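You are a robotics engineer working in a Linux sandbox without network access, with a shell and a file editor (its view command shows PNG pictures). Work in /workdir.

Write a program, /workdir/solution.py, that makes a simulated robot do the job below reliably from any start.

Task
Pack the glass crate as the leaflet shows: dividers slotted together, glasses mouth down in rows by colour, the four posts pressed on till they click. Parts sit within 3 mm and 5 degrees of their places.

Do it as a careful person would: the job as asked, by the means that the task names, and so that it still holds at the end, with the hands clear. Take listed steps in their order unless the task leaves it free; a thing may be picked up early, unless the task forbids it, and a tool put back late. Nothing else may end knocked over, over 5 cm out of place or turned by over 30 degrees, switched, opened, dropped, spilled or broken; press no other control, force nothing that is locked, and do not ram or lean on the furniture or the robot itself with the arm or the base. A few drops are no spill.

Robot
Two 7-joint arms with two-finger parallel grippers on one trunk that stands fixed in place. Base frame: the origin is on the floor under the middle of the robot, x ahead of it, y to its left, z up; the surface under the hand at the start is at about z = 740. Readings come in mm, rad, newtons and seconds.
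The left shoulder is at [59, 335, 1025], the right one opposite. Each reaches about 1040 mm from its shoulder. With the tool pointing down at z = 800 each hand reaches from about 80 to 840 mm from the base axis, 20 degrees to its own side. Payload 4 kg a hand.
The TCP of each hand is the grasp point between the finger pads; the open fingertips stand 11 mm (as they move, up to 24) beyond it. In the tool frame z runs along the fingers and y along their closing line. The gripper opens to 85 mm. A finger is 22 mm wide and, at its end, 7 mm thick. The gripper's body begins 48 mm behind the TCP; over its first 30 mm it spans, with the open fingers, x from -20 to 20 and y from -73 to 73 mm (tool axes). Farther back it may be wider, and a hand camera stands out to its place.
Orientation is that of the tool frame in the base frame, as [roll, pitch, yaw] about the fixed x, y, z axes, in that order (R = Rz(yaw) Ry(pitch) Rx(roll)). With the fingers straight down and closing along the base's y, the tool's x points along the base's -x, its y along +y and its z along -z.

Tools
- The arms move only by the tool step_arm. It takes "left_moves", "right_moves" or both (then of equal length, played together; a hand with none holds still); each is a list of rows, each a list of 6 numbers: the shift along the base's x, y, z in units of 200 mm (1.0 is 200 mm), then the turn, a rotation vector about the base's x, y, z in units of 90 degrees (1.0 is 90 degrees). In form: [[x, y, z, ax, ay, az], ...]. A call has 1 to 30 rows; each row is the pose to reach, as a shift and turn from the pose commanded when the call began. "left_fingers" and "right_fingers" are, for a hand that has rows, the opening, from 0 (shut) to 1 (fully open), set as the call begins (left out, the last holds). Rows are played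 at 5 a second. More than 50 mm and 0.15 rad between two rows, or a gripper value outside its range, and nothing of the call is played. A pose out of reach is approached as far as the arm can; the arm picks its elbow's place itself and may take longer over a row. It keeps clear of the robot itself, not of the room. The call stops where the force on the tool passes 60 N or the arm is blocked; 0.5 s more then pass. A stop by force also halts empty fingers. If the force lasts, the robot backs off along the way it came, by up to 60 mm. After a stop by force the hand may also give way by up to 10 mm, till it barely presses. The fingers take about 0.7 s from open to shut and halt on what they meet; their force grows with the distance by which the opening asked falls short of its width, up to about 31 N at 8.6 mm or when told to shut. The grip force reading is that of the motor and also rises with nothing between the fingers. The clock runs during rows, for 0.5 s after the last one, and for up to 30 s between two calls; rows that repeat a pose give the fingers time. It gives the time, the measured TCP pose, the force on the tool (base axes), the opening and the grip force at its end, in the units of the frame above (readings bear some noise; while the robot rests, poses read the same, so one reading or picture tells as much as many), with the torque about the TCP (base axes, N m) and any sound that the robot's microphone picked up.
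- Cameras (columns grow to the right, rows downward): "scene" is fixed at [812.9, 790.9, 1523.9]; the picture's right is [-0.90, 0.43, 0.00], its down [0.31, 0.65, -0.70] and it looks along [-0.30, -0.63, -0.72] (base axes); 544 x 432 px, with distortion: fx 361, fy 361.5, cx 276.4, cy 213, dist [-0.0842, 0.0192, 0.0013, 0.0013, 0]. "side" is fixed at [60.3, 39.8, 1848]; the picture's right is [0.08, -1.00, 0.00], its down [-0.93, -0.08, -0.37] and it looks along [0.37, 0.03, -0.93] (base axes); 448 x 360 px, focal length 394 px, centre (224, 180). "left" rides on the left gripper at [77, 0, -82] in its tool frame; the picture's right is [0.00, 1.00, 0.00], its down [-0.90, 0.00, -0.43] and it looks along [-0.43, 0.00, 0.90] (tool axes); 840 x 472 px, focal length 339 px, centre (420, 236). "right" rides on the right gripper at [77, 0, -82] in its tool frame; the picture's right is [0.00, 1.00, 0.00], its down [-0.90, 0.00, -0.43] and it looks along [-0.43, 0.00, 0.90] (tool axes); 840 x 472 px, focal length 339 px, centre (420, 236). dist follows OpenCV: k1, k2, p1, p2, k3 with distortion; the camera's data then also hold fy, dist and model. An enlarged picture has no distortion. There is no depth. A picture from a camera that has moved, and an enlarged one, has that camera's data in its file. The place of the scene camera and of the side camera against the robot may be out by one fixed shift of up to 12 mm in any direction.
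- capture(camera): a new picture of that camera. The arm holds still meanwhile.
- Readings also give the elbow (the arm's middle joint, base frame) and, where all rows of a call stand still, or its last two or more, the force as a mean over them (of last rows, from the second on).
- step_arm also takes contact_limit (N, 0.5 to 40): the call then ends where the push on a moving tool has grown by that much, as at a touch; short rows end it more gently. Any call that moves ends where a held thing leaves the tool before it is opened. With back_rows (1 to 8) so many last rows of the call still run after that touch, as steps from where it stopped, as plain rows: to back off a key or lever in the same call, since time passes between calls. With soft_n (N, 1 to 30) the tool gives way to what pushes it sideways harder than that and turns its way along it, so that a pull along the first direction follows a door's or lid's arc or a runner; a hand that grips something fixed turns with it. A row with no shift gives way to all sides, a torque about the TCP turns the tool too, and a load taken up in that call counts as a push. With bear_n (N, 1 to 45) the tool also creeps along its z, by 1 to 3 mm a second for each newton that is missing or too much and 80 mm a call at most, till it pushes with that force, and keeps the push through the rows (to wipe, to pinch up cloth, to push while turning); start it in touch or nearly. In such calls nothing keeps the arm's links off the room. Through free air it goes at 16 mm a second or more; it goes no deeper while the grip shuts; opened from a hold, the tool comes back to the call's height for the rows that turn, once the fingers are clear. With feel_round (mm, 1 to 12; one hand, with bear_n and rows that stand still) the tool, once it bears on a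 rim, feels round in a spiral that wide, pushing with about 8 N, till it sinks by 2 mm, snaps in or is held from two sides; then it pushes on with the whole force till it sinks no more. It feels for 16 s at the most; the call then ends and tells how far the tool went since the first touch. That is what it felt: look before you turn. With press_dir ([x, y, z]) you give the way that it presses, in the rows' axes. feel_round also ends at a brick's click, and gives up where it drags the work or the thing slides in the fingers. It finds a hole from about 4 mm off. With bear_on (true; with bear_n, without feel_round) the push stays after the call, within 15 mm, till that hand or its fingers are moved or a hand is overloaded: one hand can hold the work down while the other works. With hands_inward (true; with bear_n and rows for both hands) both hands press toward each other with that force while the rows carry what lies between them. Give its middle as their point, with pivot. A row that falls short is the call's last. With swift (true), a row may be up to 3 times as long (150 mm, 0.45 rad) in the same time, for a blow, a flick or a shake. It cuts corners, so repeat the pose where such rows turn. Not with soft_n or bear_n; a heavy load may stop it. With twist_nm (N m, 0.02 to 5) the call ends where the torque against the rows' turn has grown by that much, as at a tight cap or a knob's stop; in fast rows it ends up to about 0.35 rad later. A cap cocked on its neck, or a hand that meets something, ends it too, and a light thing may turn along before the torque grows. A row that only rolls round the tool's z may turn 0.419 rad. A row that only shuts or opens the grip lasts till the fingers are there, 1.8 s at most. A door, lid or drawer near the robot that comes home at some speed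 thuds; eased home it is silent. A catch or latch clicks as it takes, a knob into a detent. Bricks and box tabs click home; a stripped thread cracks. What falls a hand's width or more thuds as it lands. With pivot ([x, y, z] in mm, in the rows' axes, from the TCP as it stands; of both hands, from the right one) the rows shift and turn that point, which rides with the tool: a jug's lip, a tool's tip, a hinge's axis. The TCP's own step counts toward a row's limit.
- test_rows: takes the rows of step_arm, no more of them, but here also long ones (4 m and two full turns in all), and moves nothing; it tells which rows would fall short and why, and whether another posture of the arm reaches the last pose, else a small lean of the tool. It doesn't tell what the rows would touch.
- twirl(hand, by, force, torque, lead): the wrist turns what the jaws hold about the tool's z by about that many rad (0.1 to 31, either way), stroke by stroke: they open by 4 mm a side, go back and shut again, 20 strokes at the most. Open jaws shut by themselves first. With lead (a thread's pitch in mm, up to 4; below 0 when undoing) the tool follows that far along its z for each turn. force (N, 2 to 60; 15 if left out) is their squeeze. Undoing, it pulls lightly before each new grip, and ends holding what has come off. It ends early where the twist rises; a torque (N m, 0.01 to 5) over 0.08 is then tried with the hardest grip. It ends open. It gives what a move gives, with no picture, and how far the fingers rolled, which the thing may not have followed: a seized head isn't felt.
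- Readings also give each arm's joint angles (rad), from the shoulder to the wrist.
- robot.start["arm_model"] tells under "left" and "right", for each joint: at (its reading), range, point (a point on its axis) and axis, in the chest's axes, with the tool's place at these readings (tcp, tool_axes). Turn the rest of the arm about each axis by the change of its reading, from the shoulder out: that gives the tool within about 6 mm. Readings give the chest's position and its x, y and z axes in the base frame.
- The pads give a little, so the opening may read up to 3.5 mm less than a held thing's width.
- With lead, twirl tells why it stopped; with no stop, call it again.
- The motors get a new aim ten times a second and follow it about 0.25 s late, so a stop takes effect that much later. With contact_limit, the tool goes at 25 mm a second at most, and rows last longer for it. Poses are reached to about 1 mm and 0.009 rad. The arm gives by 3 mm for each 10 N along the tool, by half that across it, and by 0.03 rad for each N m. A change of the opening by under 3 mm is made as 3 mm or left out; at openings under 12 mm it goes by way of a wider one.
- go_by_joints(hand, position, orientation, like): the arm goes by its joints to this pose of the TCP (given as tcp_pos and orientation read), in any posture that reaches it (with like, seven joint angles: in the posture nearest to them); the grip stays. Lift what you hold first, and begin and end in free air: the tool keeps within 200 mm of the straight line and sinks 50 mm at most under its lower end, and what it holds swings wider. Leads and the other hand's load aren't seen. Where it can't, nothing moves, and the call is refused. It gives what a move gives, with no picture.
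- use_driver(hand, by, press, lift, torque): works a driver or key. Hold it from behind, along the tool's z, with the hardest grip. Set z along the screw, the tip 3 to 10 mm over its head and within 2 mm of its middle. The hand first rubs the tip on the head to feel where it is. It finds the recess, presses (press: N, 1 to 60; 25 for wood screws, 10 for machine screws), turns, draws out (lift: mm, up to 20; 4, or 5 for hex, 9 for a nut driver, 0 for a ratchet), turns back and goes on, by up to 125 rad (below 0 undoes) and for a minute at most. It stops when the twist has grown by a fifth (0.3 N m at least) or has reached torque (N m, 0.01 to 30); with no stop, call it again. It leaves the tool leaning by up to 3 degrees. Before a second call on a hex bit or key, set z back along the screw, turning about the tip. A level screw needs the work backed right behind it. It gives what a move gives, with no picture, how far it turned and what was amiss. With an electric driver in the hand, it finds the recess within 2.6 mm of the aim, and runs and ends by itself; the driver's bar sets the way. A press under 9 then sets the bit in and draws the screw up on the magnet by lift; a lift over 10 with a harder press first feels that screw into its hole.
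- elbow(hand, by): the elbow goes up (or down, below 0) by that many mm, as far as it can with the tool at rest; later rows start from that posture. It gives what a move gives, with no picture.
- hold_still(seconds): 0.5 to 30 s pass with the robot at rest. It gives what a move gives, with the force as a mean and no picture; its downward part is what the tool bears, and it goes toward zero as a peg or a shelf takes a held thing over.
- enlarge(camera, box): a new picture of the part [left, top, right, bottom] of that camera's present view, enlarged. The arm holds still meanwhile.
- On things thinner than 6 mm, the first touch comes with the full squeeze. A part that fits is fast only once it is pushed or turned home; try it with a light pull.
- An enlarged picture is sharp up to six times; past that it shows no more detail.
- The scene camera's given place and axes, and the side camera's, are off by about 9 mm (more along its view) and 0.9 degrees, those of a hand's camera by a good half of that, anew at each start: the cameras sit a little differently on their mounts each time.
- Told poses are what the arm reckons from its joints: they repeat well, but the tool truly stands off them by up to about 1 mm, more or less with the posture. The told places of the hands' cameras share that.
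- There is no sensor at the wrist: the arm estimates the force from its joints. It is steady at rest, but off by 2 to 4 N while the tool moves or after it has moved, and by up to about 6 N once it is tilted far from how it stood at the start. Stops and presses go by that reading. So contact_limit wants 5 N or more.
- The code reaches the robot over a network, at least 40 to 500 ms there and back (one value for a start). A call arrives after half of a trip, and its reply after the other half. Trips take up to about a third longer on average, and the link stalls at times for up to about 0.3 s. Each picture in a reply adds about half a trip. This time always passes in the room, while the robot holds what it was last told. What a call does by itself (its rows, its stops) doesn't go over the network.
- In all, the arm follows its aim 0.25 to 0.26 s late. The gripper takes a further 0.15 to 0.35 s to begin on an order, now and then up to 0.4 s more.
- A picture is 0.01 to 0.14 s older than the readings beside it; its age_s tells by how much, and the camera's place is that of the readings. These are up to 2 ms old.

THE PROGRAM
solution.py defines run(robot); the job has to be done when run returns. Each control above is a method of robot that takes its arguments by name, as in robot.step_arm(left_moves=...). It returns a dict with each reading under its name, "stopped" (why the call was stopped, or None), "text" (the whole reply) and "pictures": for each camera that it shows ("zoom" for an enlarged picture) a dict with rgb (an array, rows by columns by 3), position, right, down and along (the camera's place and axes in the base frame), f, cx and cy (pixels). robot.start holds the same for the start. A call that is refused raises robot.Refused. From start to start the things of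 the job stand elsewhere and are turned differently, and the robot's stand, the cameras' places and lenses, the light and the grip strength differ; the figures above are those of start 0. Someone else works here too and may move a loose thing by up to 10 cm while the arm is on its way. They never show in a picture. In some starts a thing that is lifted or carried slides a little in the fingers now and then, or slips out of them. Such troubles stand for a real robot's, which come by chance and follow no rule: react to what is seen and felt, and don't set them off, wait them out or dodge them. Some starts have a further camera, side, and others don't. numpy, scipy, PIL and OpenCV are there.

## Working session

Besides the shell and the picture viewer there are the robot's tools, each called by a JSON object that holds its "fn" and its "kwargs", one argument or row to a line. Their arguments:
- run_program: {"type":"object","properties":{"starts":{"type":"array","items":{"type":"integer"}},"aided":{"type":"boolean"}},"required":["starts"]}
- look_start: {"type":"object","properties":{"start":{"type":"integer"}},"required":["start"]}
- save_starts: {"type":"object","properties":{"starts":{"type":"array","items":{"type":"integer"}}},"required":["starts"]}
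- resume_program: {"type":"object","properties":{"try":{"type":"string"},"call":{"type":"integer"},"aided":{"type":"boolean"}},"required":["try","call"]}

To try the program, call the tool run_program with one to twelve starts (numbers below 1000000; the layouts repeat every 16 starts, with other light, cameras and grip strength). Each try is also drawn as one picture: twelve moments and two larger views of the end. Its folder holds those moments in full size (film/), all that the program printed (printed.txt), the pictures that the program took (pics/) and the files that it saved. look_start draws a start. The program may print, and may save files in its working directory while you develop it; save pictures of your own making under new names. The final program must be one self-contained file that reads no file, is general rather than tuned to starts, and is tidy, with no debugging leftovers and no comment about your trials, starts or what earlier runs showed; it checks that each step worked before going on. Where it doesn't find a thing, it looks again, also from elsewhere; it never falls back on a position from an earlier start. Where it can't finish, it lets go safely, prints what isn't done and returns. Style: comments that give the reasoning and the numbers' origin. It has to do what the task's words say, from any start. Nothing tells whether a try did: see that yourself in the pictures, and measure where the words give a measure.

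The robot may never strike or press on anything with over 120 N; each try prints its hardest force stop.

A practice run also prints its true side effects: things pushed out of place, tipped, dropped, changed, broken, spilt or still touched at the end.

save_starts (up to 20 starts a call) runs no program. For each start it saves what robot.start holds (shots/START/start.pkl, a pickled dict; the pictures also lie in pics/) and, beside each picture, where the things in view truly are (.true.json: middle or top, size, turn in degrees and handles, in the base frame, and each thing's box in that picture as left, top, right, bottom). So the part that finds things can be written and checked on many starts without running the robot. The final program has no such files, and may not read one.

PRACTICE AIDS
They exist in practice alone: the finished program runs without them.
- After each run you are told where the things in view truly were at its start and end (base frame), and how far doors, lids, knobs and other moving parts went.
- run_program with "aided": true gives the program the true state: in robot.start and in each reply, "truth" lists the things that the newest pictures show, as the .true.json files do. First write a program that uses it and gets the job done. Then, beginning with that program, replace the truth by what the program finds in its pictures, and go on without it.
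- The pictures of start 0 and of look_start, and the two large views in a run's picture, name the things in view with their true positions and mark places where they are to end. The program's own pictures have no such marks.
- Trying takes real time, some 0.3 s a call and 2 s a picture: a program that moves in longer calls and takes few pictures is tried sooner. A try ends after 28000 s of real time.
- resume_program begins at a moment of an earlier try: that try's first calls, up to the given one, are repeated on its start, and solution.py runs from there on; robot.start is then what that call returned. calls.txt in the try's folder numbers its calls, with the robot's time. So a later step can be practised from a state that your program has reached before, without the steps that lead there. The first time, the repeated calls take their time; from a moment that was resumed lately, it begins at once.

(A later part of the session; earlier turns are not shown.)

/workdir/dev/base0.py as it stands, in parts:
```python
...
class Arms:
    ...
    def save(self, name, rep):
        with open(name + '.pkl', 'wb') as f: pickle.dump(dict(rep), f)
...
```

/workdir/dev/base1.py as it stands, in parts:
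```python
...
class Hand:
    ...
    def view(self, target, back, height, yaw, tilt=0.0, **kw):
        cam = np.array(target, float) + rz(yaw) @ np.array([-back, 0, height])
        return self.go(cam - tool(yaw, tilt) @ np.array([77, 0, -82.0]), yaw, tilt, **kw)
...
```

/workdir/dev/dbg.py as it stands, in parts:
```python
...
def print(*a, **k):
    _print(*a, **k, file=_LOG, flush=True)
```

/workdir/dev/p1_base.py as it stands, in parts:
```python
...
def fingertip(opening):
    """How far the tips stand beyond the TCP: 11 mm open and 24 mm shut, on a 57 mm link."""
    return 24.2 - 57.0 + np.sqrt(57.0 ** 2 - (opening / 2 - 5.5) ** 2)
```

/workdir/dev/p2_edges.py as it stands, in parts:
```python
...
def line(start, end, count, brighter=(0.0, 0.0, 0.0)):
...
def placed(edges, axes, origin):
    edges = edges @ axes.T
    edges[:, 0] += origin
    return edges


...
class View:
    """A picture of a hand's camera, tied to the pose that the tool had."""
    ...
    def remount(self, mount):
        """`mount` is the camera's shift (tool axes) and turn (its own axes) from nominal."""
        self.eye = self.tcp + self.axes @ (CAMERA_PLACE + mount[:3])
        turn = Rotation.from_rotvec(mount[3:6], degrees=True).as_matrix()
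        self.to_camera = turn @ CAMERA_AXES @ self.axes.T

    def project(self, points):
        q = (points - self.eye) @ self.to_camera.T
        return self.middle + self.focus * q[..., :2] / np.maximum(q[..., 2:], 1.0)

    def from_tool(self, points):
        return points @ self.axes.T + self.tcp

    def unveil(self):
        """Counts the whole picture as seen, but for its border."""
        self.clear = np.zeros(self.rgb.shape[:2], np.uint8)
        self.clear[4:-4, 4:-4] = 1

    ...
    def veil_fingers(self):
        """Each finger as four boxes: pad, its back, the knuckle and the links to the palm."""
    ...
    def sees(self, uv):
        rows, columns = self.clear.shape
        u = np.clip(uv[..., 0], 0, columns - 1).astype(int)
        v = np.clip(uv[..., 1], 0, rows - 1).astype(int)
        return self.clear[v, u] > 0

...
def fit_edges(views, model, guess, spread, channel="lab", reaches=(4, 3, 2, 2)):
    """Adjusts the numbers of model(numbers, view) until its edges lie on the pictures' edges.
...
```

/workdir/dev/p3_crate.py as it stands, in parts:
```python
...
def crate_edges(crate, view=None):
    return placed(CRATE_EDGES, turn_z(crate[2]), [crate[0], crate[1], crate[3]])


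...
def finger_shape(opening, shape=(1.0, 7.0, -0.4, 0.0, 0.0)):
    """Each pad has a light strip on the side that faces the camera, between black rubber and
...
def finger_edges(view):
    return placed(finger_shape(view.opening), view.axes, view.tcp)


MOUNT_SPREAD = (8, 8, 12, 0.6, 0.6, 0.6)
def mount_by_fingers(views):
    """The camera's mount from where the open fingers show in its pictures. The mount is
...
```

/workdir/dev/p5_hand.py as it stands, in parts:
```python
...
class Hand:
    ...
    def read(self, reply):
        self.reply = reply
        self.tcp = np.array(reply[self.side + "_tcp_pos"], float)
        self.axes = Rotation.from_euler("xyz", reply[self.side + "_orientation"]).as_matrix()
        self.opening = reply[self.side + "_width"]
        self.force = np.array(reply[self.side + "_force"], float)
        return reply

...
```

```bash
cd /workdir && cat dev/p3_crate.py dev/p5_hand.py dev/dbg.py dev/exp5.py dev/t_mount.py dev/mont.py summ.py
```

```text
# ---------------------------------------------------------------------------
# The crate, and setting the hand cameras right by it and by the fingers
#
# A crate's pose is (x, y, yaw, z of its foot). In its own frame the label is on
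# the wall at -y. Its measures were taken from close pictures.
# ---------------------------------------------------------------------------
WALL_INNER, WALL_OUTER, WALL_TOP = 95.1, 103.6, 46.3
BOSS_AT, BOSS_RADIUS, BOSS_TOP = 105.8, 12.0, 46.4


def crate_shape():
    side = np.concatenate([
        line((-88, WALL_INNER, WALL_TOP), (88, WALL_INNER, WALL_TOP), 30, (0, 1, 0)),
        line((-88, WALL_OUTER, WALL_TOP), (88, WALL_OUTER, WALL_TOP), 30),
        arc((BOSS_AT, BOSS_AT, BOSS_TOP), BOSS_RADIUS, np.linspace(-60, 150, 18))])
    return np.concatenate([placed(side, turn_z(a), 0.0) for a in (0, 90, 180, 270)])


CRATE_EDGES = crate_shape()


def in_crate(crate, point):
    """A point of the crate's frame, in the base frame."""
    return np.asarray(point, float) @ turn_z(crate[2]).T + [crate[0], crate[1], crate[3]]


def crate_edges(crate, view=None):
    return placed(CRATE_EDGES, turn_z(crate[2]), [crate[0], crate[1], crate[3]])


def plan_points(centre, yaw, half, step, z):
    """A square of level points about `centre`, indexed along the turned x, then y."""
    ticks = np.arange(-half, half + step / 2, step)
    a, b = np.meshgrid(ticks, ticks, indexing="ij")
    return np.stack([a, b, 0 * a], axis=-1) @ turn_z(yaw).T + [centre[0], centre[1], z]


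def search_crate(view, centre, span, foot):
    """The likeliest crate within `span` of `centre`, at any yaw, by its square rim: a band
    that is brighter than the inside next to it and has some edge outside."""
    step = 1.5
    inner, outer = int(round(WALL_INNER / step)), int(round(WALL_OUTER / step))
    best = (-1.0, None)
    for yaw in np.arange(-45.0, 45.0, 1.5):
        points = plan_points(centre, yaw, span + 110, step, foot + WALL_TOP)
        uv = view.project(points)
        plan, seen = pick(view.channel("lab"), uv), view.sees(uv)
        total = 0.0
        for axis in (0, 1):
            rise = np.gradient(plan, axis=axis)
            length = (113, 1) if axis == 0 else (1, 113)      # 170 mm of a wall

            def along_wall(strength):
                return cv2.blur(np.where(seen, strength / (strength + 1.5), 0.15), length)

            any_edge = along_wall(np.linalg.norm(rise, axis=-1))
            for way in (1, -1):
                brighter = along_wall(np.maximum(way * rise[..., 0], 0.0))
                total = total + np.sqrt(np.maximum(np.roll(brighter, -way * inner, axis)
                                                   * np.roll(any_edge, -way * outer, axis), 0))
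        total, points = total[outer:-outer, outer:-outer], points[outer:-outer, outer:-outer]
        at = np.unravel_index(total.argmax(), total.shape)
        if total[at] > best[0]:
            best = (total[at], np.array([points[at][0], points[at][1], yaw, foot]))
    return best[1]


def fit_crate(view, guess, span=5.0, rise=0.0):
    """The crate's pose from one picture, within `span` (and `rise` in height) of a guess."""
    shifts = grid((span, 1.25), (span, 1.25), (rise, 1.5))
    best = (-1.0, guess)
    for turn in (0.0, -0.8, 0.8, -1.6, 1.6):
        turned = guess + [0, 0, turn, 0]
        scores = view.score_shifts(crate_edges(turned)[::2], "lab", shifts)
        if scores.max() > best[0]:
            best = (scores.max(), turned + np.insert(shifts[scores.argmax()], 2, 0.0))
    return fit_edges([view], crate_edges, best[1], (3, 3, 1, 1), reaches=(3, 2.5, 2))


def finger_shape(opening, shape=(1.0, 7.0, -0.4, 0.0, 0.0)):
    """Each pad has a light strip on the side that faces the camera, between black rubber and
    the black finger. With the pad's outline that shows against any background."""
    half, tip, x = opening / 2, fingertip(opening), PAD_HALF_WIDTH
    inner, outer, face, back, ahead = half + shape[0], half + shape[1], half + shape[2], tip - PAD_LENGTH + shape[3], tip + shape[4]
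    finger = np.concatenate([
        line((x, inner, back + 2), (x, inner, tip - 6), 14, (0, 1, 0)),
        line((x, outer, back + 2), (x, outer, tip - 14), 12, (0, -1, 0)),
        line((x, inner + 1, back), (x, outer - 1, back), 6, (0, 0, 1)),
        line((-x, face, back + 6), (-x, face, tip - 6), 10),
        line((-6, face, ahead), (6, face, ahead), 6),
        line((x - 1.4, inner + 0.5, ahead - 1.0), (x - 1.4, outer - 1, ahead - 1.0), 6)])
    return np.concatenate([finger, finger * [1, -1, 1]])


def finger_edges(view):
    return placed(finger_shape(view.opening), view.axes, view.tcp)


MOUNT_SPREAD = (8, 8, 12, 0.6, 0.6, 0.6)


def mount_by_fingers(views):
    """The camera's mount from where the open fingers show in its pictures. The mount is
    good to about 5 mm across the view and 12 mm along it, so the search spans 3 times that."""
    for view in views:
        view.remount(np.zeros(6))
        view.unveil()
    shift = np.zeros(3)
    for shifts, blur in ((grid((16, 1.0), (16, 1.0), (36, 3.0)), 2.0),
                         (grid((1.5, 0.3), (1.5, 0.3), (4, 1.0)), 1.0)):
        shifts = shift + shifts @ CAMERA_AXES
        scores = sum(view.score_shifts(finger_edges(view), "lab", -shifts @ view.axes.T, blur)
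                     for view in views)
        shift = shifts[scores.argmax()]

    def model(mount, view):
        view.remount(mount)
        return finger_edges(view)

    return fit_edges(views, model, np.r_[shift, 0, 0, 0], MOUNT_SPREAD)


# ---------------------------------------------------------------------------
# Moving a hand
# ---------------------------------------------------------------------------
UPPER_ARM, FOREARM = 421.0, 314.0
TRAVEL_HEIGHT = 900.0       # a held glass hangs 60 mm lower and still clears the others


class Setback(Exception):
    """A step didn't work; it may be tried again."""


class Hand:
    """One arm. Its yaw counts on through the wrist's one turn of travel, whose middle is
    where the camera looks back at the shoulder."""

    def __init__(self, robot, side):
        self.robot, self.side = robot, side
        self.mount = np.zeros(6)
        self.read(robot.start)
        roll = np.degrees(robot.start[side + "_joint angles"][6])
        about = self.middle_yaw(self.tcp) + (roll if side == "right" else -roll)
        self.yaw, self.tilt = about, 0.0
        self.take_angles()

    def read(self, reply):
        self.reply = reply
        self.tcp = np.array(reply[self.side + "_tcp_pos"], float)
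        self.axes = Rotation.from_euler("xyz", reply[self.side + "_orientation"]).as_matrix()
        self.opening = reply[self.side + "_width"]
        self.force = np.array(reply[self.side + "_force"], float)
        return reply

    def take_angles(self):
        """Yaw and tilt as the tool really stands."""
        self.yaw += wrapped(bearing(self.axes[:, 1]) - 90 - self.yaw)
        self.tilt = float(np.degrees(np.arctan2(self.axes[:, 2] @ heading(self.yaw), -self.axes[2, 2])))

    def middle_yaw(self, place):
        return bearing(np.asarray(place) - SHOULDER[self.side]) + 180.0

    def within_travel(self, yaw, place):
        middle = self.middle_yaw(place)
        return middle + wrapped(yaw - middle)

    def strain(self, place, yaw, tilt=0.0):
        """How awkward a pose is: 0 well inside the arm's range, 1 or more at its limits."""
        along = tool_axes(yaw, tilt)[:, 2]
        reach = np.asarray(place) - WRIST_BACK * along - SHOULDER[self.side]
        distance = np.linalg.norm(reach)
        if not 250 < distance < UPPER_ARM + FOREARM:
            return 9.0
        out = reach / distance
        foot = (distance ** 2 + UPPER_ARM ** 2 - FOREARM ** 2) / (2 * distance)
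        elbow = foot * out + np.sqrt(UPPER_ARM ** 2 - foot ** 2) * unit(UP - out[2] * out)
        bend = np.degrees(np.arccos(unit(reach - elbow) @ along))
        roll = abs(wrapped(yaw - self.middle_yaw(place)))
        # The elbow folds to 243 mm, the wrist bends by 117 degrees and rolls by 175.
        return max(0.0, (distance - 660) / 55, (340 - distance) / 65, (bend - 95) / 17,
                   (roll - 120) / 45)

    def play(self, poses, opening=None, **options):
        """One call of step_arm. The rows are counted from the pose as read, which also takes
        out what the last move left over."""
        rows = [[*((place - self.tcp) / 200).tolist(),
                 *(Rotation.from_matrix(axes @ self.axes.T).as_rotvec(degrees=True) / 90).tolist()]
                for place, axes in poses]
        options[self.side + "_moves"] = rows
        if opening is not None:
            options[self.side + "_fingers"] = float(np.clip(opening / FULLY_OPEN, 0, 1))
        return self.read(self.robot.step_arm(**options))

    def go(self, place, yaw=None, tilt=None, opening=None, step=45.0, about=(0.0, 0.0, 0.0), rest=0):
        """A straight move through free air that starts and ends gently. `about` is the point
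        of the tool that goes to `place`."""
        place, about = np.array(place, float), np.array(about, float)
        yaw = self.yaw if yaw is None else self.within_travel(yaw, place)
        tilt = self.tilt if tilt is None else tilt
        start = self.tcp + self.axes @ about
        turning = np.hypot(yaw - self.yaw, tilt - self.tilt)
        way = np.linalg.norm(place - start) + np.radians(turning) * np.linalg.norm(about)
        count = int(np.ceil(max(way / step, turning / 7.5, 1.0)))
        pace = np.r_[0.4, np.ones(count - 1), 0.6, 0.25] if count > 1 else np.array([0.6, 0.4])
        poses = []
        for share in np.cumsum(pace) / pace.sum():
            axes = tool_axes(self.yaw + share * (yaw - self.yaw), self.tilt + share * (tilt - self.tilt))
            poses.append((start + share * (place - start) - axes @ about, axes))
        poses += [poses[-1]] * rest
        # 22 rows keep a call's turn under half a turn, which a rotation vector can hold.
        for part in np.array_split(np.arange(len(poses)), (len(poses) + 21) // 22):
            reply = self.play([poses[i] for i in part], opening)
            goal, axes = poses[part[-1]]
            askew = np.degrees(Rotation.from_matrix(axes @ self.axes.T).magnitude())
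            if reply["stopped"] or np.linalg.norm(goal - self.tcp) > 12 or askew > 3:
                self.yaw += (yaw - self.yaw) * (part[-1] + 1) / len(poses)
                self.take_angles()
                raise Setback(f"the {self.side} arm didn't get there ({reply['stopped'] or 'out of reach'})")
        self.yaw, self.tilt = yaw, tilt

    def look(self):
        picture = self.robot.capture(camera=self.side)["pictures"][self.side]
        return View(picture, self.tcp, self.axes, self.opening, self.mount).veil_fingers()

    def look_from(self, eye, yaw, tilt=0.0, opening=None):
        """Brings the camera to `eye` and takes a picture once the arm is at rest."""
        self.go(eye, yaw, tilt, opening, about=CAMERA_PLACE, rest=2)
        return self.look()




# ===== development only =====
import pickle as _pk, sys as _sys
np.set_printoptions(precision=2, suppress=True, linewidth=200)
_N = [0]
_TR = {}
def _dump(hand, view, truth, tag):
    _pk.dump(dict(png=cv2.imencode('.png', view.rgb)[1], f=view.focus, c=view.middle, tcp=view.tcp, axes=view.axes, opening=view.opening,
                  side=hand.side, mount=hand.mount.copy(), truth=truth, tag=tag, time=hand.reply['time_s'], yaw=hand.yaw, tilt=hand.tilt), open('w%03d_%s.pkl' % (_N[0], tag), 'wb'))
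    view.number = _N[0]
    _N[0] += 1
def _look(self):
    r = self.robot.capture(camera=self.side)
    view = View(r['pictures'][self.side], self.tcp, self.axes, self.opening, self.mount).veil_fingers()
    f = _sys._getframe(1)
    while f.f_code.co_name in ('look_from', '<listcomp>', 'look_near'): f = f.f_back
    if r.get('truth'): _TR['now'] = r['truth']
    _dump(self, view, r.get('truth'), f.f_code.co_name)
    return view
Hand.look = _look
_LOG = open('log.txt', 'w')
_print = print
def print(*a, **k):
    _print(*a, **k, file=_LOG, flush=True)
def survey(H, poses):
    for e, yaw, tilt in poses:
        try:
            H.look_from(e, yaw, tilt); print(H.side, e, yaw, 'strain %.2f' % H.strain(H.tcp, yaw, tilt), H.reply[H.side + '_elbow'], H.reply[H.side + '_joint angles'])
        except Setback as x: print(x, e, yaw, tilt, H.reply['text'][:200])
def cratev(H, c, poses):
    for yaw, back, up in poses:
        e = np.array([c[0], c[1], 786 + up]) - back * heading(yaw)
        tilt = min((0, -10, 10, -20, 20), key=lambda t: H.strain(e - tool_axes(yaw, t) @ CAMERA_PLACE, yaw, t) + abs(t) / 40)
        try:
            H.look_from(e, yaw, tilt); print(H.side, e, yaw, tilt, 'strain %.2f' % H.strain(H.tcp, yaw, tilt), H.reply[H.side + '_elbow'], H.reply[H.side + '_joint angles'])
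        except Setback as x: print(x, e, yaw, tilt, H.reply['text'][:200])
def near(H, t, yaw, back, z, opening):
    e = np.array([t['centre'][0], t['centre'][1], z]) - back * heading(yaw)
    tilt = min((0, -10, -20, -30), key=lambda t: H.strain(e - tool_axes(yaw, t) @ CAMERA_PLACE, yaw, t) + abs(t) / 40)
    try: H.look_from(e, yaw, tilt, opening)
    except Setback as x: print(x, e, yaw, tilt, H.reply['text'][:200])
def run(robot):
    L, R = Hand(robot, 'left'), Hand(robot, 'right')
    T = robot.start['truth']; ct = [t for t in T if t['name'] == 'glass crate'][0]; c = ct['centre']; cy = wrapped(ct['yaw'], 90)
    for H in (L, R):
        _dump(H, View(robot.start['pictures'][H.side], H.tcp, H.axes, H.opening, H.mount), T, 'start')
    L.go([430, 380, 1050], 90)
    survey(R, [((520, -20, 1120), 270, -5), ((680, -250, 1120), 180, -20), ((520, -380, 1120), 90, -5)])
    cratev(R, c, [(cy + 90, 180, 270), (cy + 180, 70, 190), (cy + 270, 70, 220)])
    for t in [t for t in T if t['name'].endswith('glass')][::2]:
        near(R, t, R.middle_yaw(t['centre']), 50, 980, 70)
    R.go([400, -280, 1000], 200, 0)
    survey(L, [((430, 120, 1120), 90, -5), ((300, 330, 1120), 30, -10), ((430, 540, 1120), 270, -5)])
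    cratev(L, c, [(cy + 270, 180, 270), (cy + 135, 60, 190), (cy, 180, 270)])
    for t in [t for t in T if t['name'].endswith('divider')][:2]:
        near(L, t, t['yaw'] + 180, 77, 960, 30)
    for t in [t for t in T if t['name'].endswith('post')]:
        near(L, t, 120, 50, 940, 50)
import sys,pickle,time
exec(''.join(open(f'/workdir/dev/{p}.py').read() for p in('p1_base','p2_edges','p3_crate')))
np.set_printoptions(precision=2,suppress=True,linewidth=200)
import json,glob
for s in range(16):
    d=pickle.load(open(f'/workdir/shots/{s}/start.pkl','rb'))
    tr=[t for t in json.load(open(f'/workdir/shots/{s}/pics/000_scene.true.json'))['things'] if t['name']=='glass crate'][0]
    for h in('left','right'):
        v=View(d['pictures'][h],np.array(d[h+'_tcp_pos']),Rotation.from_euler('xyz',d[h+'_orientation']).as_matrix(),d[h+'_width'],np.zeros(6))
        t=time.time(); m,q=mount_by_fingers([v]); v.remount(m); v.veil_fingers(); t1=time.time()
        c=search_crate(v,(500,20),260,740.); t2=time.time(); c2,q2=fit_crate(v,c,5,6)
        e=c2-[*tr['centre'][:2],tr['yaw'],740]; e[2]=wrapped(e[2],90)
        print(s,h,m,round(q,2),e,round(q2,2),'%.1f %.1f %.1f'%(t1-t,t2-t1,time.time()-t2))
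import sys,pickle,numpy as np
from PIL import Image, ImageDraw
# mont.py out cols scale files...
out,cols,sc=sys.argv[1],int(sys.argv[2]),float(sys.argv[3])
ims=[]
for f in sys.argv[4:]:
    im=Image.fromarray(pickle.load(open(f,'rb'))['pic']['rgb']) if f.endswith('.pkl') else Image.open(f).convert('RGB')
    im=im.resize((int(im.width*sc),int(im.height*sc)),Image.LANCZOS); ImageDraw.Draw(im).text((3,3),f[-40:],fill=(255,255,0)); ims.append(im)
w=max(i.width for i in ims);h=max(i.height for i in ims)
W=Image.new('RGB',(w*cols,h*((len(ims)+cols-1)//cols)))
for k,i in enumerate(ims): W.paste(i,(w*(k%cols),h*(k//cols)))
W.save(out)
import json,glob,pickle,sys
for s in map(int,sys.argv[1:]):
    T={}
    for f in glob.glob(f'shots/{s}/pics/*.true.json'):
        for t in json.load(open(f))['things']:
            T[(t['name'],tuple(t['centre']))]=t
    d=pickle.load(open(f'shots/{s}/start.pkl','rb'))
    print('== start',s,list(d['pictures']),d['left_tcp_pos'],d['right_tcp_pos'],d['chest position'], 'scene',d['pictures']['scene']['position'])
    for k in sorted(T):
        t=T[k]; print('  ',t['name'],t['centre'],t['size'],t['yaw'],t['tilt'],t['foot_top_z'],{a:b for a,b in t.items() if a not in('name','centre','size','yaw','tilt','foot_top_z','box')} or '')
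```

View /workdir/start0/pics/000_scene.png

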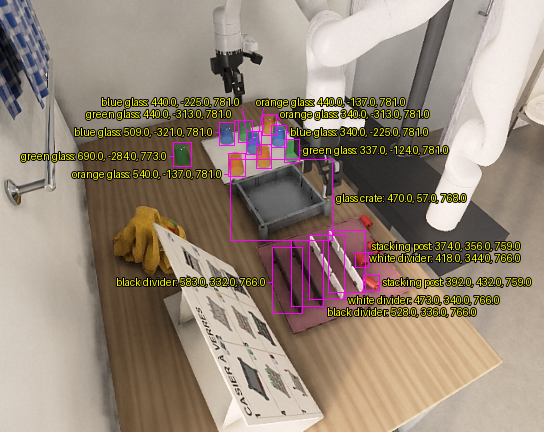

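```bash
cd /workdir && python3 summ.py 0 && ls runs/007_start0 && nproc && python3 -c "
import pickle
d=pickle.load(open('runs/007_start0/w005_cratev.pkl','rb'))
print(d.keys()); print(d['truth'][:3])"
```

```text
== start 0 ['scene', 'right', 'left', 'side'] [475.1, 263.9, 998.0] [512.1, -182.2, 999.9] [-0.0, 0.2, 1024.8] scene [ 812.9  790.9 1523.9]
   black divider [528.0, 336.0, 766.0] [188.0, 4.0, 36.0] -94.0 0 [748.0, 784.0] 
   black divider [583.0, 332.0, 766.0] [188.0, 4.0, 36.0] -94.0 0 [748.0, 784.0] 
   blue glass [340.0, -225.0, 781.0] [54.0, 54.0, 66.0] -90.0 0 [748.0, 814.0] 
   blue glass [440.0, -225.0, 781.0] [54.0, 54.0, 66.0] -90.0 0 [748.0, 814.0] 
   blue glass [509.0, -321.0, 781.0] [54.0, 54.0, 66.0] -94.0 0 [748.0, 814.0] 
   glass crate [470.0, 57.0, 768.0] [236.0, 236.0, 57.0] 2.0 0 [740.0, 797.0] 
   green glass [337.0, -124.0, 781.0] [54.0, 54.0, 66.0] -113.0 0 [748.0, 814.0] 
   green glass [440.0, -313.0, 781.0] [54.0, 54.0, 66.0] -90.0 0 [748.0, 814.0] 
   green glass [690.0, -284.0, 773.0] [54.0, 54.0, 66.0] -149.0 0 [740.0, 806.0] 
   orange glass [340.0, -313.0, 781.0] [54.0, 54.0, 66.0] -90.0 0 [748.0, 814.0] 
   orange glass [440.0, -137.0, 781.0] [54.0, 54.0, 66.0] -90.0 0 [748.0, 814.0] 
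   orange glass [540.0, -137.0, 781.0] [54.0, 54.0, 66.0] -90.0 0 [748.0, 814.0] 
   stacking post [374.0, 356.0, 759.0] [22.0, 22.0, 41.0] -83.0 90 [748.0, 770.0] 
   stacking post [392.0, 432.0, 759.0] [22.0, 22.0, 41.0] 108.0 90 [748.0, 770.0] 
   white divider [418.0, 344.0, 766.0] [188.0, 4.0, 36.0] -94.0 0 [748.0, 784.0] 
   white divider [473.0, 340.0, 766.0] [188.0, 4.0, 36.0] -94.0 0 [748.0, 784.0] 
calls.txt
film
film.png
log.txt
pics
printed.txt
solution.py
w000_start.pkl
w001_start.pkl
w002_survey.pkl
w003_survey.pkl
w004_survey.pkl
w005_cratev.pkl
w006_cratev.pkl
w007_cratev.pkl
w008_near.pkl
w009_near.pkl
w010_near.pkl
w011_near.pkl
w012_near.pkl
w013_survey.pkl
w014_survey.pkl
w015_survey.pkl
w016_cratev.pkl
w017_cratev.pkl
w018_cratev.pkl
w019_near.pkl
w020_near.pkl
w021_near.pkl
w022_near.pkl
2
dict_keys(['png', 'f', 'c', 'tcp', 'axes', 'opening', 'side', 'mount', 'truth', 'tag', 'time', 'yaw', 'tilt'])
[{'name': 'glass crate', 'centre': [470.0, 57.0, 768.0], 'size': [236.0, 236.0, 57.0], 'yaw': 2.0, 'tilt': 0, 'foot_top_z': [740.0, 797.0]}, {'name': 'white divider', 'centre': [473.0, 340.0, 766.0], 'size': [188.0, 4.0, 36.0], 'yaw': -94.0, 'tilt': 0, 'foot_top_z': [748.0, 784.0]}, {'name': 'black divider', 'centre': [583.0, 332.0, 766.0], 'size': [188.0, 4.0, 36.0], 'yaw': -94.0, 'tilt': 0, 'foot_top_z': [748.0, 784.0]}]
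```

```bash
cd /workdir && cat > dev/lib.py <<'EOF'
import sys,pickle,time,glob,json,os
_parts=[p for p in('p1_base','p2_edges','p3_crate','p4_parts') if os.path.exists(f'/workdir/dev/{p}.py')]
exec(''.join(open(f'/workdir/dev/{p}.py').read() for p in _parts))
np.set_printoptions(precision=2,suppress=True,linewidth=200)
from PIL import Image, ImageDraw
def load(f,mount=None):
    d=pickle.load(open(f,'rb'))
    v=View(dict(rgb=cv2.imdecode(d['png'],1),f=d['f'],cx=d['c'][0],cy=d['c'][1]),d['tcp'],d['axes'],d['opening'],d['mount'] if mount is None else mount)
    v.d=d; v.side=d['side']; v.tag=d['tag']; v.truth=d['truth']; v.file=f
    return v.veil_fingers()
RUNS={int(p.split('start')[1]):p for p in glob.glob('/workdir/runs/00[67]_start*')}
def views(s,side=None,tags=None,mounts=None):
    out=[]
    for f in sorted(glob.glob(RUNS[s]+'/w*.pkl')):
        if tags and not any(f.endswith(t+'.pkl') for t in tags): continue
        v=load(f)
        if side and v.side!=side: continue
        if mounts: v.remount(mounts[s,v.side]); v.veil_fingers()
        out.append(v)
    return out
def truth(s):
    T={}
    for f in glob.glob(f'/workdir/shots/{s%16}/pics/*.true.json'):
        for t in json.load(open(f))['things']: T[(t['name'],tuple(t['centre']))]=t
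    return [T[k] for k in sorted(T)]
def crop(v,centre,half,scale,edges=None,pts=None):
    c=v.project(np.array(centre,float)) if len(centre)==3 else np.array(centre,float)
    hx,hy=(half,half) if np.isscalar(half) else half
    M=np.array([[scale,0,-(c[0]-hx-0.5)*scale-0.5],[0,scale,-(c[1]-hy-0.5)*scale-0.5]])
    im=cv2.warpAffine(v.rgb,M,(int(2*hx*scale),int(2*hy*scale)),flags=cv2.INTER_CUBIC)
    P=[]
    if edges is not None: P.append((edges[:,0],(255,255,0)))
    if pts is not None: P.append((np.array(pts,float),(0,255,255)))
    for p,col in P:
        for u in (v.project(p)-c+[hx,hy])*scale-0.5:
            if np.abs(u).max()<1e4: cv2.circle(im,(int(u[0]*16),int(u[1]*16)),14,col,-1,cv2.LINE_AA,4)
    return im
def sheet(ims,cols,out='/workdir/tmp/o.png',labels=None):
    w=max(i.shape[1] for i in ims);h=max(i.shape[0] for i in ims)
    W=np.zeros((h*((len(ims)+cols-1)//cols),w*cols,3),np.uint8)
    for k,i in enumerate(ims):
        if i.ndim==2: i=np.dstack([i]*3)
        i=np.ascontiguousarray(np.clip(i,0,255).astype(np.uint8))
        if labels: cv2.putText(i,str(labels[k]),(3,12),0,0.4,(255,255,0),1,cv2.LINE_AA)
        W[h*(k//cols):h*(k//cols)+i.shape[0],w*(k%cols):w*(k%cols)+i.shape[1]]=i
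    Image.fromarray(W).save(out)
EOF
cat > dev/t_bundle.py <<'EOF'
exec(open('/workdir/dev/lib.py').read())
M={};C={}
for s in sorted(RUNS):
    tr=[t for t in truth(s) if t['name']=='glass crate'][0]
    for side in('left','right'):
        V=views(s,side,('start','survey','cratev'))
        m,q=mount_by_fingers(V[:3])
        for v in V: v.remount(m); v.veil_fingers()
        c0=np.array([*tr['centre'][:2],tr['yaw'],740.])
        use=[v for v in V if v.sees(v.project(crate_edges(c0)[:,0])).mean()>0.5]
        def model(x,v):
            v.remount(x[:6]); return crate_edges(x[6:])
        x,q=fit_edges(use,model,np.r_[m,c0],(8,8,12,.6,.6,.6,3,3,1,3),reaches=(8,6,4,3,2,2))
        per=[]
        for v in use:
            v.remount(x[:6]); per.append(fit_edges([v],crate_edges,x[6:],(3,3,1,3),reaches=(2,2))[0]-x[6:])
        M[s,side]=x[:6];C[s,side]=x[6:]
        print(s,side,len(use),x[:6],'fing-',m-x[:6],'crate',x[6:]-c0,round(q,2),'sd',np.std(per,0))
pickle.dump((M,C),open('/workdir/tmp/mounts.pkl','wb'))
EOF
time python3 dev/t_bundle.py
```

```text
0 left 6 [-10.4    0.4   10.63  -0.02   0.42  -0.03] fing- [-1.29 -0.13 -2.46 -0.65 -0.02 -0.02] crate [ 0.03  0.32 -0.22 -1.78] 0.93 sd [0.07 0.28 0.03 0.23]
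0 right 5 [-4.05 -1.43 16.65 -0.65 -0.23  0.06] fing- [-1.21 -0.   -2.71 -0.79  0.03 -0.05] crate [ 0.06  0.23 -0.29 -1.28] 0.98 sd [0.07 0.13 0.05 0.17]
1 left 4 [ 2.78  1.74 -0.99  0.32  0.35  0.03] fing- [-1.69 -0.57 -0.15 -0.9  -0.1   0.  ] crate [0.58 0.5  0.07 1.18] 0.96 sd [0.13 0.36 0.04 0.35]
1 right 6 [-0.14  1.32 -2.56  0.23  0.46  0.52] fing- [-1.25 -0.65  0.25 -0.65 -0.12 -0.24] crate [0.01 1.26 0.24 1.49] 0.96 sd [0.3  0.28 0.04 0.28]
2 left 6 [-1.33  5.25 -4.35 -0.25  0.43 -0.05] fing- [-0.92 -0.57 -0.63 -0.52 -0.11  0.04] crate [-0.31 -0.1   0.18  0.03] 0.92 sd [0.2  0.3  0.03 0.29]
2 right 6 [ 3.06 -0.38 -5.    0.09 -0.12  0.04] fing- [-1.78 -0.27  0.97 -0.92 -0.04  0.09] crate [-0.24 -0.48  0.07  2.05] 0.94 sd [0.12 0.31 0.06 0.22]
3 left 5 [ 2.05  0.46  4.74 -0.3  -0.25  0.2 ] fing- [-1.32  0.48 -1.69 -0.76  0.14 -0.06] crate [ 0.   -0.19 -0.49 -0.64] 0.93 sd [0.1  0.16 0.04 0.22]
3 right 6 [-1.91 -3.74  8.64 -0.4  -0.13 -0.31] fing- [-1.15 -0.36 -2.8  -0.63 -0.01 -0.15] crate [-0.39 -0.9  -0.46 -1.99] 0.98 sd [0.07 0.08 0.02 0.18]
4 left 6 [-5.99 -1.26  4.53 -0.73 -0.31  0.02] fing- [-0.97  0.59 -3.98 -0.65  0.21 -0.14] crate [ 0.09 -0.26 -0.23 -3.23] 0.97 sd [0.17 0.18 0.04 0.24]
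4 right 4 [ 3.72  0.08 -9.4  -0.06 -0.3   0.35] fing- [-1.35 -0.06 -1.17 -0.81  0.09 -0.13] crate [ 0.15  0.15 -0.25  0.53] 0.95 sd [0.13 0.18 0.02 0.16]
5 left 7 [-6.91  1.58  5.14  0.05  0.72 -0.09] fing- [-1.18 -0.66 -2.57 -0.75 -0.1  -0.04] crate [-0.31  0.02  0.49 -1.53] 0.92 sd [0.54 0.3  0.07 0.43]
5 right 4 [-0.67 -1.1  -6.09 -0.   -0.14  0.37] fing- [-1.35 -0.19 -0.57 -0.83 -0.06 -0.11] crate [ 0.12 -0.7   0.49  0.17] 0.97 sd [0.04 0.1  0.05 0.15]
6 left 4 [ 1.93 -3.37  5.4   0.09 -0.31 -0.45] fing- [-1.58  0.11 -1.85 -0.94  0.04  0.12] crate [ 0.43 -0.09 -0.17 -0.55] 0.93 sd [0.16 0.22 0.04 0.11]
6 right 5 [-3.21 -3.36  1.23 -0.24 -0.38  0.35] fing- [-1.62  0.73 -2.28 -0.73  0.2  -0.16] crate [ 0.46 -0.22 -0.03 -1.12] 0.98 sd [0.1  0.14 0.06 0.25]
7 left 5 [-2.08  2.89 -3.44  0.16  0.04 -0.17] fing- [-1.58  0.33 -5.77 -0.82  0.06 -0.16] crate [-0.29  0.71  0.39 -5.09] 0.97 sd [0.08 0.15 0.04 0.21]
7 right 4 [10.06  2.4  -5.79 -0.15  0.24 -0.13] fing- [-2.26  0.44  0.04 -1.06  0.01  0.02] crate [-0.81  0.39  0.22  1.29] 0.98 sd [0.17 0.19 0.02 0.25]
8 left 4 [-5.64  2.18  3.29 -0.21  0.01  0.05] fing- [-1.24 -0.39 -1.23 -0.72 -0.05 -0.13] crate [-0.02  0.59 -0.31 -0.26] 0.97 sd [0.09 0.31 0.04 0.28]
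8 right 6 [-0.72 -0.92 -5.9   0.53 -0.11  0.3 ] fing- [-1.67 -0.17 -2.18 -0.95  0.08 -0.09] crate [-0.52  0.51 -0.34 -0.81] 0.94 sd [0.26 0.26 0.04 0.26]
9 left 5 [ 5.96  1.08 -4.2   0.05  0.46  0.34] fing- [-2.12 -0.3  -0.54 -0.83 -0.07  0.07] crate [ 0.18 -0.09  0.02  0.56] 0.95 sd [0.1  0.2  0.05 0.24]
9 right 6 [-1.79 -2.81  9.18 -0.32 -0.05  0.74] fing- [-1.51 -0.13 -2.33 -0.82  0.01 -0.21] crate [-0.35  0.75  0.28 -1.56] 0.97 sd [0.21 0.28 0.07 0.17]
10 left 6 [-5.33 -0.34 -4.7  -0.33 -0.36  0.12] fing- [-1.7  -0.14 -0.22 -0.8   0.    0.07] crate [-0.45  0.25 -0.59  0.57] 0.95 sd [0.19 0.32 0.03 0.31]
10 right 4 [ 6.29  4.89 -8.88 -0.05  0.43  0.05] fing- [-2.01 -0.28 -0.87 -0.88 -0.08  0.15] crate [-0.11 -0.28 -0.62  0.04] 0.98 sd [0.07 0.17 0.04 0.27]
11 left 6 [ 1.94 -0.72 -0.17 -0.06  0.33  0.1 ] fing- [-1.69 -0.1  -5.44 -0.91 -0.04 -0.07] crate [-0.3  -0.42 -0.1  -4.5 ] 0.94 sd [0.2  0.38 0.05 0.33]
11 right 4 [-3.21  0.5   7.49 -0.02  0.19  0.44] fing- [-1.94  0.02 -0.95 -0.98 -0.07  0.01] crate [-0.47 -0.3  -0.15  0.15] 0.98 sd [0.11 0.26 0.03 0.21]
13 left 6 [-1.41 -3.32 -7.78  0.38  0.23 -0.21] fing- [-1.63 -0.38  4.27 -0.71 -0.08  0.25] crate [-0.04 -0.47 -0.37  5.26] 0.94 sd [0.21 0.21 0.05 0.39]
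13 right 5 [ 4.61  2.75 -3.96  0.24  0.05  0.57] fing- [-2.   -0.08  1.69 -0.96 -0.06 -0.07] crate [ 0.52 -0.55  0.07  2.26] 0.97 sd [0.19 0.17 0.05 0.05]
14 left 4 [-7.09  2.54  3.74 -0.21 -0.69 -0.25] fing- [-1.22  0.15 -0.8  -0.75  0.05  0.08] crate [-0.2   0.17  0.48  0.26] 0.96 sd [0.06 0.14 0.03 0.18]
14 right 6 [-3.23  2.34 -0.78 -0.33  0.    0.36] fing- [-1.54 -0.81 -0.41 -0.79 -0.01 -0.52] crate [1.18 0.36 0.66 1.24] 0.96 sd [0.23 0.31 0.09 0.29]
real	0m34.858s
user	0m35.414s
sys	0m2.058s
```

```bash
cd /workdir && sed -i 's/(8,8,12,.6,.6,.6,3,3,1,3),reaches/(8,8,12,.6,.6,.6,3,3,1,0.01),reaches/' dev/t_bundle.py && python3 dev/t_bundle.py | awk '{print}' | cut -c1-150 | head -8
cat > dev/t_fing.py <<'EOF'
exec(open('/workdir/dev/lib.py').read())
M,C=pickle.load(open('/workdir/tmp/mounts.pkl','rb'))
ims=[]
for s,side in((0,'left'),(3,'right')):
    v=views(s,side,('survey',),M)[0]
    ims.append(crop(v,v.from_tool(np.array([11,v.opening/2+3,-8.])),(45,55),6,finger_edges(v)))
sheet(ims,2)
EOF
python3 dev/t_fing.py
```

```text
0 left 6 [-10.48   0.33   8.8   -0.04   0.41  -0.04] fing- [-1.22 -0.06 -0.63 -0.63 -0.01 -0.01] crate [ 0.01  0.34 -0.24 -0.  ] 0.93 sd [0.11 0.27 0.
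0 right 5 [-4.05 -1.39 15.35 -0.65 -0.22  0.05] fing- [-1.21 -0.04 -1.42 -0.79  0.03 -0.04] crate [ 0.08  0.22 -0.3  -0.  ] 0.98 sd [0.07 0.12 0.05 0.
1 left 4 [2.78 1.74 0.19 0.32 0.35 0.03] fing- [-1.69 -0.57 -1.33 -0.9  -0.1   0.  ] crate [0.58 0.5  0.07 0.  ] 0.96 sd [0.13 0.35 0.04 0.34]
1 right 6 [-0.1   1.28 -1.05  0.25  0.45  0.53] fing- [-1.29 -0.61 -1.26 -0.67 -0.11 -0.26] crate [0.   1.28 0.25 0.  ] 0.96 sd [0.3  0.33 0.04 0.3 ]
2 left 6 [-1.33  5.25 -4.32 -0.25  0.43 -0.05] fing- [-0.92 -0.57 -0.66 -0.52 -0.11  0.04] crate [-0.31 -0.1   0.18  0.  ] 0.92 sd [0.19 0.3  0.03 0.2
2 right 6 [ 3.14 -0.39 -2.91  0.12 -0.13  0.11] fing- [-1.86 -0.26 -1.12 -0.95 -0.03  0.03] crate [-0.29 -0.45  0.13  0.  ] 0.94 sd [0.24 0.34 0.06 0.
3 left 5 [ 2.05  0.5   4.11 -0.3  -0.24  0.18] fing- [-1.32  0.43 -1.06 -0.76  0.13 -0.04] crate [-0.01 -0.2  -0.51 -0.  ] 0.93 sd [0.11 0.17 0.04 0.2
3 right 6 [-1.97 -3.73  6.63 -0.42 -0.13 -0.31] fing- [-1.1  -0.37 -0.79 -0.62 -0.01 -0.14] crate [-0.38 -0.92 -0.47 -0.  ] 0.98 sd [0.08 0.09 0.03 0.
```

View /workdir/tmp/o.png

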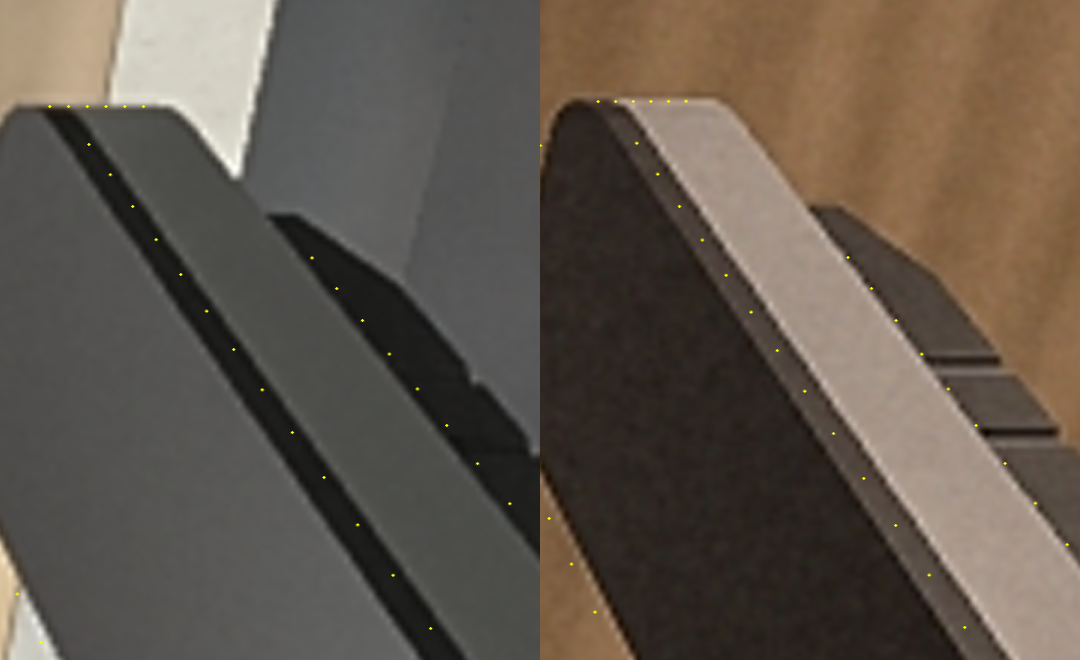

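```bash
cd /workdir && cat > dev/t_fing.py <<'EOF'
exec(open('/workdir/dev/lib.py').read())
M,C=pickle.load(open('/workdir/tmp/mounts.pkl','rb'))
def shape(p):
    half,tip=42.5,fingertip(85)
    x,inner,outer,face,back,ahead,top=11+p[0],half+p[1],half+p[2],half+p[3],tip-37.5+p[4],tip+p[5],tip+p[6]
    f=np.concatenate([
        line((x, inner, back + 2), (x, inner, tip - 6), 14, (0, 1, 0)),
        line((x, outer, back + 2), (x, outer, tip - 14), 12, (0, -1, 0)),
        line((x, inner + 1, back), (x, outer - 1, back), 6, (0, 0, 1)),
        line((-x, face, back + 6), (-x, face, tip - 6), 10),
        line((-6, face, ahead), (6, face, ahead), 6),
        line((x - 1.4, inner + 0.5, top), (x - 1.4, outer - 1, top), 6)])
    return np.concatenate([f,f*[1,-1,1]])
V=[]
for s in sorted(RUNS):
    for side in('left','right'):
        vv=views(s,side,('survey',),M)[:2]
        for v in vv: v.unveil()
        V+=vv
print([round(v.opening,1) for v in V][:20])
p,q=fit_edges(V,lambda p,v:placed(shape(p),v.axes,v.tcp),[0,1.2,6.9,0,0,0,-1],[2]*7,reaches=(5,4,3,3))
print(p,q)
for v in V[::2]:
    def model(m,v): v.remount(m); return placed(shape(p),v.axes,v.tcp)
    m0=M[int(v.file.split('start')[1].split('/')[0]),v.side]
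    m,q=fit_edges([v],model,m0,MOUNT_SPREAD,reaches=(5,4,3,2)); print(m-m0,round(q,2))
EOF
python3 dev/t_fing.py
```

```text
[85.2, 85.2, 85.2, 85.2, 85.3, 85.3, 85.3, 85.3, 85.2, 85.2, 85.2, 85.2, 85.3, 85.3, 85.3, 85.3, 85.3, 85.3, 85.3, 85.3]
[-0.46  1.78  7.   -0.1   1.06  0.22 -0.36] 0.6529801324503312
[-0.03  0.11  0.14  0.01  0.05 -0.05] 0.98
[ 0.42 -0.18 -0.02  0.29 -0.04 -0.01] 0.98
[-0.2  -0.58 -0.3  -0.16 -0.12  0.01] 0.99
[ 0.27 -0.55 -0.19  0.16 -0.1  -0.26] 0.94
[ 0.19 -0.12  0.01 -0.03  0.03 -0.05] 0.95
[-0.15 -0.19  0.02 -0.02 -0.01  0.  ] 0.99
[ 0.33 -0.18  0.27  0.19 -0.12  0.14] 0.94
[ 0.36 -0.85  0.41  0.24 -0.21 -0.05] 0.99
[ 0.45  0.24  0.19  0.09  0.05 -0.01] 0.99
[ 0.19 -0.26 -0.58  0.    0.01 -0.11] 1.0
[ 0.12 -0.56 -0.09 -0.03 -0.07 -0.04] 0.96
[ 0.29 -0.18  0.41  0.1  -0.07 -0.13] 1.0
[-0.05 -0.25 -0.28 -0.14 -0.14  0.16] 0.96
[ 0.15  0.31 -0.35  0.14  0.03 -0.08] 1.0
[ 0.45  0.41  0.03  0.09  0.09 -0.14] 1.0
[ 0.27  0.9   0.21  0.13  0.15 -0.09] 1.0
[ 0.17 -0.31 -0.07  0.03 -0.04 -0.14] 0.98
[ 0.04 -0.52 -0.11  0.05 -0.06 -0.01] 0.98
[-0.1  -0.46 -0.11  0.1  -0.14  0.12] 0.95
[ 0.28 -0.36  0.35  0.16 -0.08 -0.18] 0.98
[-0.12 -0.24 -0.19 -0.03 -0.05  0.08] 0.95
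[0.1  0.14 0.08 0.12 0.06 0.07] 1.0
[ 0.28 -0.27  0.01  0.01 -0.07  0.04] 0.97
[-0.14  0.33  0.03  0.09  0.06 -0.06] 0.98
[-0.19 -0.5  -0.13  0.1  -0.15  0.17] 0.94
[-0.42  0.51  0.39 -0.21  0.17 -0.22] 0.98
[-0.1   0.22 -0.25 -0.14  0.03  0.04] 0.97
[-0.   -0.92 -0.63  0.07 -0.07 -0.51] 1.0
```

```bash
cd /workdir && python3 - <<'EOF'
import re
s=open('dev/p3_crate.py').read()
a=s.index('def finger_shape'); b=s.index('MOUNT_SPREAD =')
s=s[:a]+'''def finger_shape():
    """The edges of the fully open pads, tool frame. Each has a light strip on the side that
    faces the camera, between black rubber and the black finger: it shows on any background."""
    x, face, inner, outer, back, tip = 10.55, 42.4, 44.3, 49.5, -25.8, 10.8
    finger = np.concatenate([
        line((x, inner, back + 2), (x, inner, tip - 6), 14, (0, 1, 0)),
        line((x, outer, back + 2), (x, outer, tip - 14), 12, (0, -1, 0)),
        line((x, inner + 1, back), (x, outer - 1, back), 6, (0, 0, 1)),
        line((-x, face, back + 6), (-x, face, tip - 6), 10),
        line((-6, face, tip), (6, face, tip), 6),
        line((x - 1.4, inner + 0.5, tip - 0.6), (x - 1.4, outer - 1, tip - 0.6), 6)])
    return np.concatenate([finger, finger * [1, -1, 1]])


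FINGER_EDGES = finger_shape()


def finger_edges(view):
    return placed(FINGER_EDGES, view.axes, view.tcp)


'''+s[b:]
open('dev/p3_crate.py','w').write(s)
EOF
python3 -c "
exec(open('/workdir/dev/lib.py').read())
print(fingertip(85))
for f in sorted(glob.glob('runs/003_start0/*.pkl')):
    d=pickle.load(open(f,'rb')); p=d['pic']; print(f,p['rgb'].shape,round(p['f']),round(p['cx']),round(p['cy']),np.array(p['position']),d['pose'])
"; cat dev/exp2.py; cat dev/base0.py | head -40
```

```text
10.558966777357604
runs/003_start0/corner.pkl (472, 840, 3) 1694 420 236 [386.5 197.3 927.6] (array([490.7, 182.6, 894.2]), array([[-0.86,  0.15,  0.48],
       [ 0.16,  0.99, -0.04],
       [-0.48,  0.04, -0.88]]))
runs/003_start0/corner_top.pkl (472, 840, 3) 1694 420 236 [ 574.4  197.9 1033.1] (array([604.4, 183.7, 927.4]), array([[-0.88,  0.12, -0.45],
       [ 0.15,  0.99, -0.04],
       [ 0.44, -0.1 , -0.89]]))
runs/003_start0/crate_top.pkl (472, 840, 3) 508 420 236 [ 490.8   88.  1108.2] (array([ 512.4,   73.8, 1000.5]), array([[-0.84,  0.11, -0.52],
       [ 0.15,  0.99, -0.04],
       [ 0.51, -0.11, -0.85]]))
runs/003_start0/div_side.pkl (472, 840, 3) 847 420 236 [330.  335.3 931.4] (array([432.7, 335.6, 890.5]), array([[-0.91,  0.  ,  0.42],
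       [-0.  ,  1.  , -0.  ],
       [-0.42, -0.  , -0.91]]))
runs/003_start0/glass.pkl (472, 840, 3) 1016 420 236 [ 464.9 -284.1  903.1] (array([ 575.1, -284. ,  879.5]), array([[-0.83,  0.  ,  0.56],
       [ 0.  ,  1.  ,  0.  ],
       [-0.56,  0.  , -0.83]]))
runs/003_start0/glass_top.pkl (472, 840, 3) 1016 420 236 [ 538.5 -137.3 1040.9] (array([ 573.9, -136.7,  934.2]), array([[-0.9 , -0.  , -0.43],
       [-0.  ,  1.  ,  0.  ],
       [ 0.43,  0.  , -0.9 ]]))
runs/003_start0/guide.pkl (472, 840, 3) 1694 420 236 [390.7 123.3 929.1] (array([492.1, 109. , 886. ]), array([[-0.91,  0.16,  0.39],
       [ 0.15,  0.99, -0.04],
       [-0.39,  0.03, -0.92]]))
runs/003_start0/guide_top.pkl (472, 840, 3) 1694 420 236 [ 567.7  123.7 1013.3] (array([597.6, 109.3, 907.9]), array([[-0.88,  0.12, -0.45],
       [ 0.15,  0.99, -0.04],
       [ 0.44, -0.1 , -0.89]]))
runs/003_start0/post1.pkl (472, 840, 3) 2032 420 236 [239.7 373.5 924.6] (array([333.8, 394.2, 869.9]), array([[-0.94, -0.2 ,  0.28],
       [-0.18,  0.98,  0.08],
       [-0.29,  0.02, -0.96]]))
runs/003_start0/posts.pkl (472, 840, 3) 847 420 236 [281.5 379.5 965.6] (array([357.6, 380. , 885.6]), array([[-1.,  0.,  0.],
       [ 0.,  1.,  0.],
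       [-0.,  0., -1.]]))
def look_at(A, h, target, dist, pitch, yaw):
    # camera axis tilted 'pitch' deg from straight down, heading yaw
    R = rz(yaw) @ ry(-(pitch - 25.5)) @ DOWN
    along = R @ np.array([-0.43, 0, 0.9028])
    cam = np.array(target, float) - along * dist
    p = cam - R @ np.array([77, 0, -82.0])
    return A.move(h, p, R, hold=2)
def shot(A, h, name, k):
    w, hh = 420 / k, 236 / k
    r = A.r.enlarge(camera=h, box=[420 - w, 236 - hh, 420 + w, 236 + hh]) if k > 1 else A.r.capture(camera=h)
    pic = dict(list(r['pictures'].values())[0])
    pickle.dump({'pic': pic, 'truth': r.get('truth'), 'pose': A.pose(h)}, open(name + '.pkl', 'wb'))
def run(robot):
    A = Arms(robot)
    A.move('right', [450, -330, 1050])
    look_at(A, 'left', [528, 336, 766], 260, 50, 0); shot(A, 'left', 'div_side', 2.5)
    look_at(A, 'left', [380, 380, 760], 230, 25.5, 0); shot(A, 'left', 'posts', 2.5)
    look_at(A, 'left', [392, 432, 759], 230, 55, 20); shot(A, 'left', 'post1', 6)
    A.move('left', [450, 200, 1000], DOWN)
    look_at(A, 'left', [470, 57, 790], 300, 0, 0); shot(A, 'left', 'crate_top', 1.5)
    look_at(A, 'left', [572, 166, 785], 230, 60, 0); shot(A, 'left', 'corner', 5)
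    look_at(A, 'left', [565, 92, 770], 230, 55, 0); shot(A, 'left', 'guide', 5)
    look_at(A, 'left', [565, 92, 770], 230, 0, 0); shot(A, 'left', 'guide_top', 5)
    look_at(A, 'left', [572, 166, 790], 230, 0, 0); shot(A, 'left', 'corner_top', 5)
    A.move('left', [450, 300, 1000], DOWN)
    look_at(A, 'right', [690, -284, 773], 260, 60, 0); shot(A, 'right', 'glass', 3)
    look_at(A, 'right', [540, -137, 781], 260, 0, 0); shot(A, 'right', 'glass_top', 3)
import numpy as np, cv2, pickle, time
from scipy.spatial.transform import Rotation as Rot

DOWN = np.diag([-1.0, 1.0, -1.0])
def rz(a): return Rot.from_euler('z', a, degrees=True).as_matrix()
def ry(a): return Rot.from_euler('y', a, degrees=True).as_matrix()
def rx(a): return Rot.from_euler('x', a, degrees=True).as_matrix()

class Arms:
    def __init__(self, robot):
        self.r = robot
        self.last = robot.start
        self.cmd = {h: self.pose(h) for h in ('left', 'right')}
        self.n = 0
    def pose(self, h):
        return (np.array(self.last[h + '_tcp_pos'], float),
                Rot.from_euler('xyz', self.last[h + '_orientation']).as_matrix())
    def rows(self, h, p, R, step=45.0, turn=0.14):
        p0, R0 = self.cmd[h]
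        d = np.asarray(p, float) - p0
        v = Rot.from_matrix(R @ R0.T).as_rotvec()
        n = int(max(1, np.ceil(np.linalg.norm(d) / step), np.ceil(np.linalg.norm(v) / turn)))
        return [list(d * k / n / 200) + list(v * k / n / (np.pi / 2)) for k in range(1, n + 1)]
    def move(self, h, p, R=None, fingers=None, step=45.0, hold=0, **kw):
        if R is None: R = self.cmd[h][1]
        while True:
            rows = self.rows(h, p, R, step)
            part = rows[:30 - hold]
            done = len(part) == len(rows)
            a = {h + '_moves': part + [part[-1]] * hold}
            if fingers is not None: a[h + '_fingers'] = fingers
            self.last = self.r.step_arm(**a, **kw)
            if self.last['stopped']:
                print('STOP', self.last['stopped'])
                self.cmd[h] = self.pose(h)
                return self.last
            p0, R0 = self.cmd[h]
            e = np.array(part[-1])
            self.cmd[h] = (p0 + e[:3] * 200, Rot.from_rotvec(e[3:] * np.pi / 2).as_matrix() @ R0)
            if done: return self.last
```

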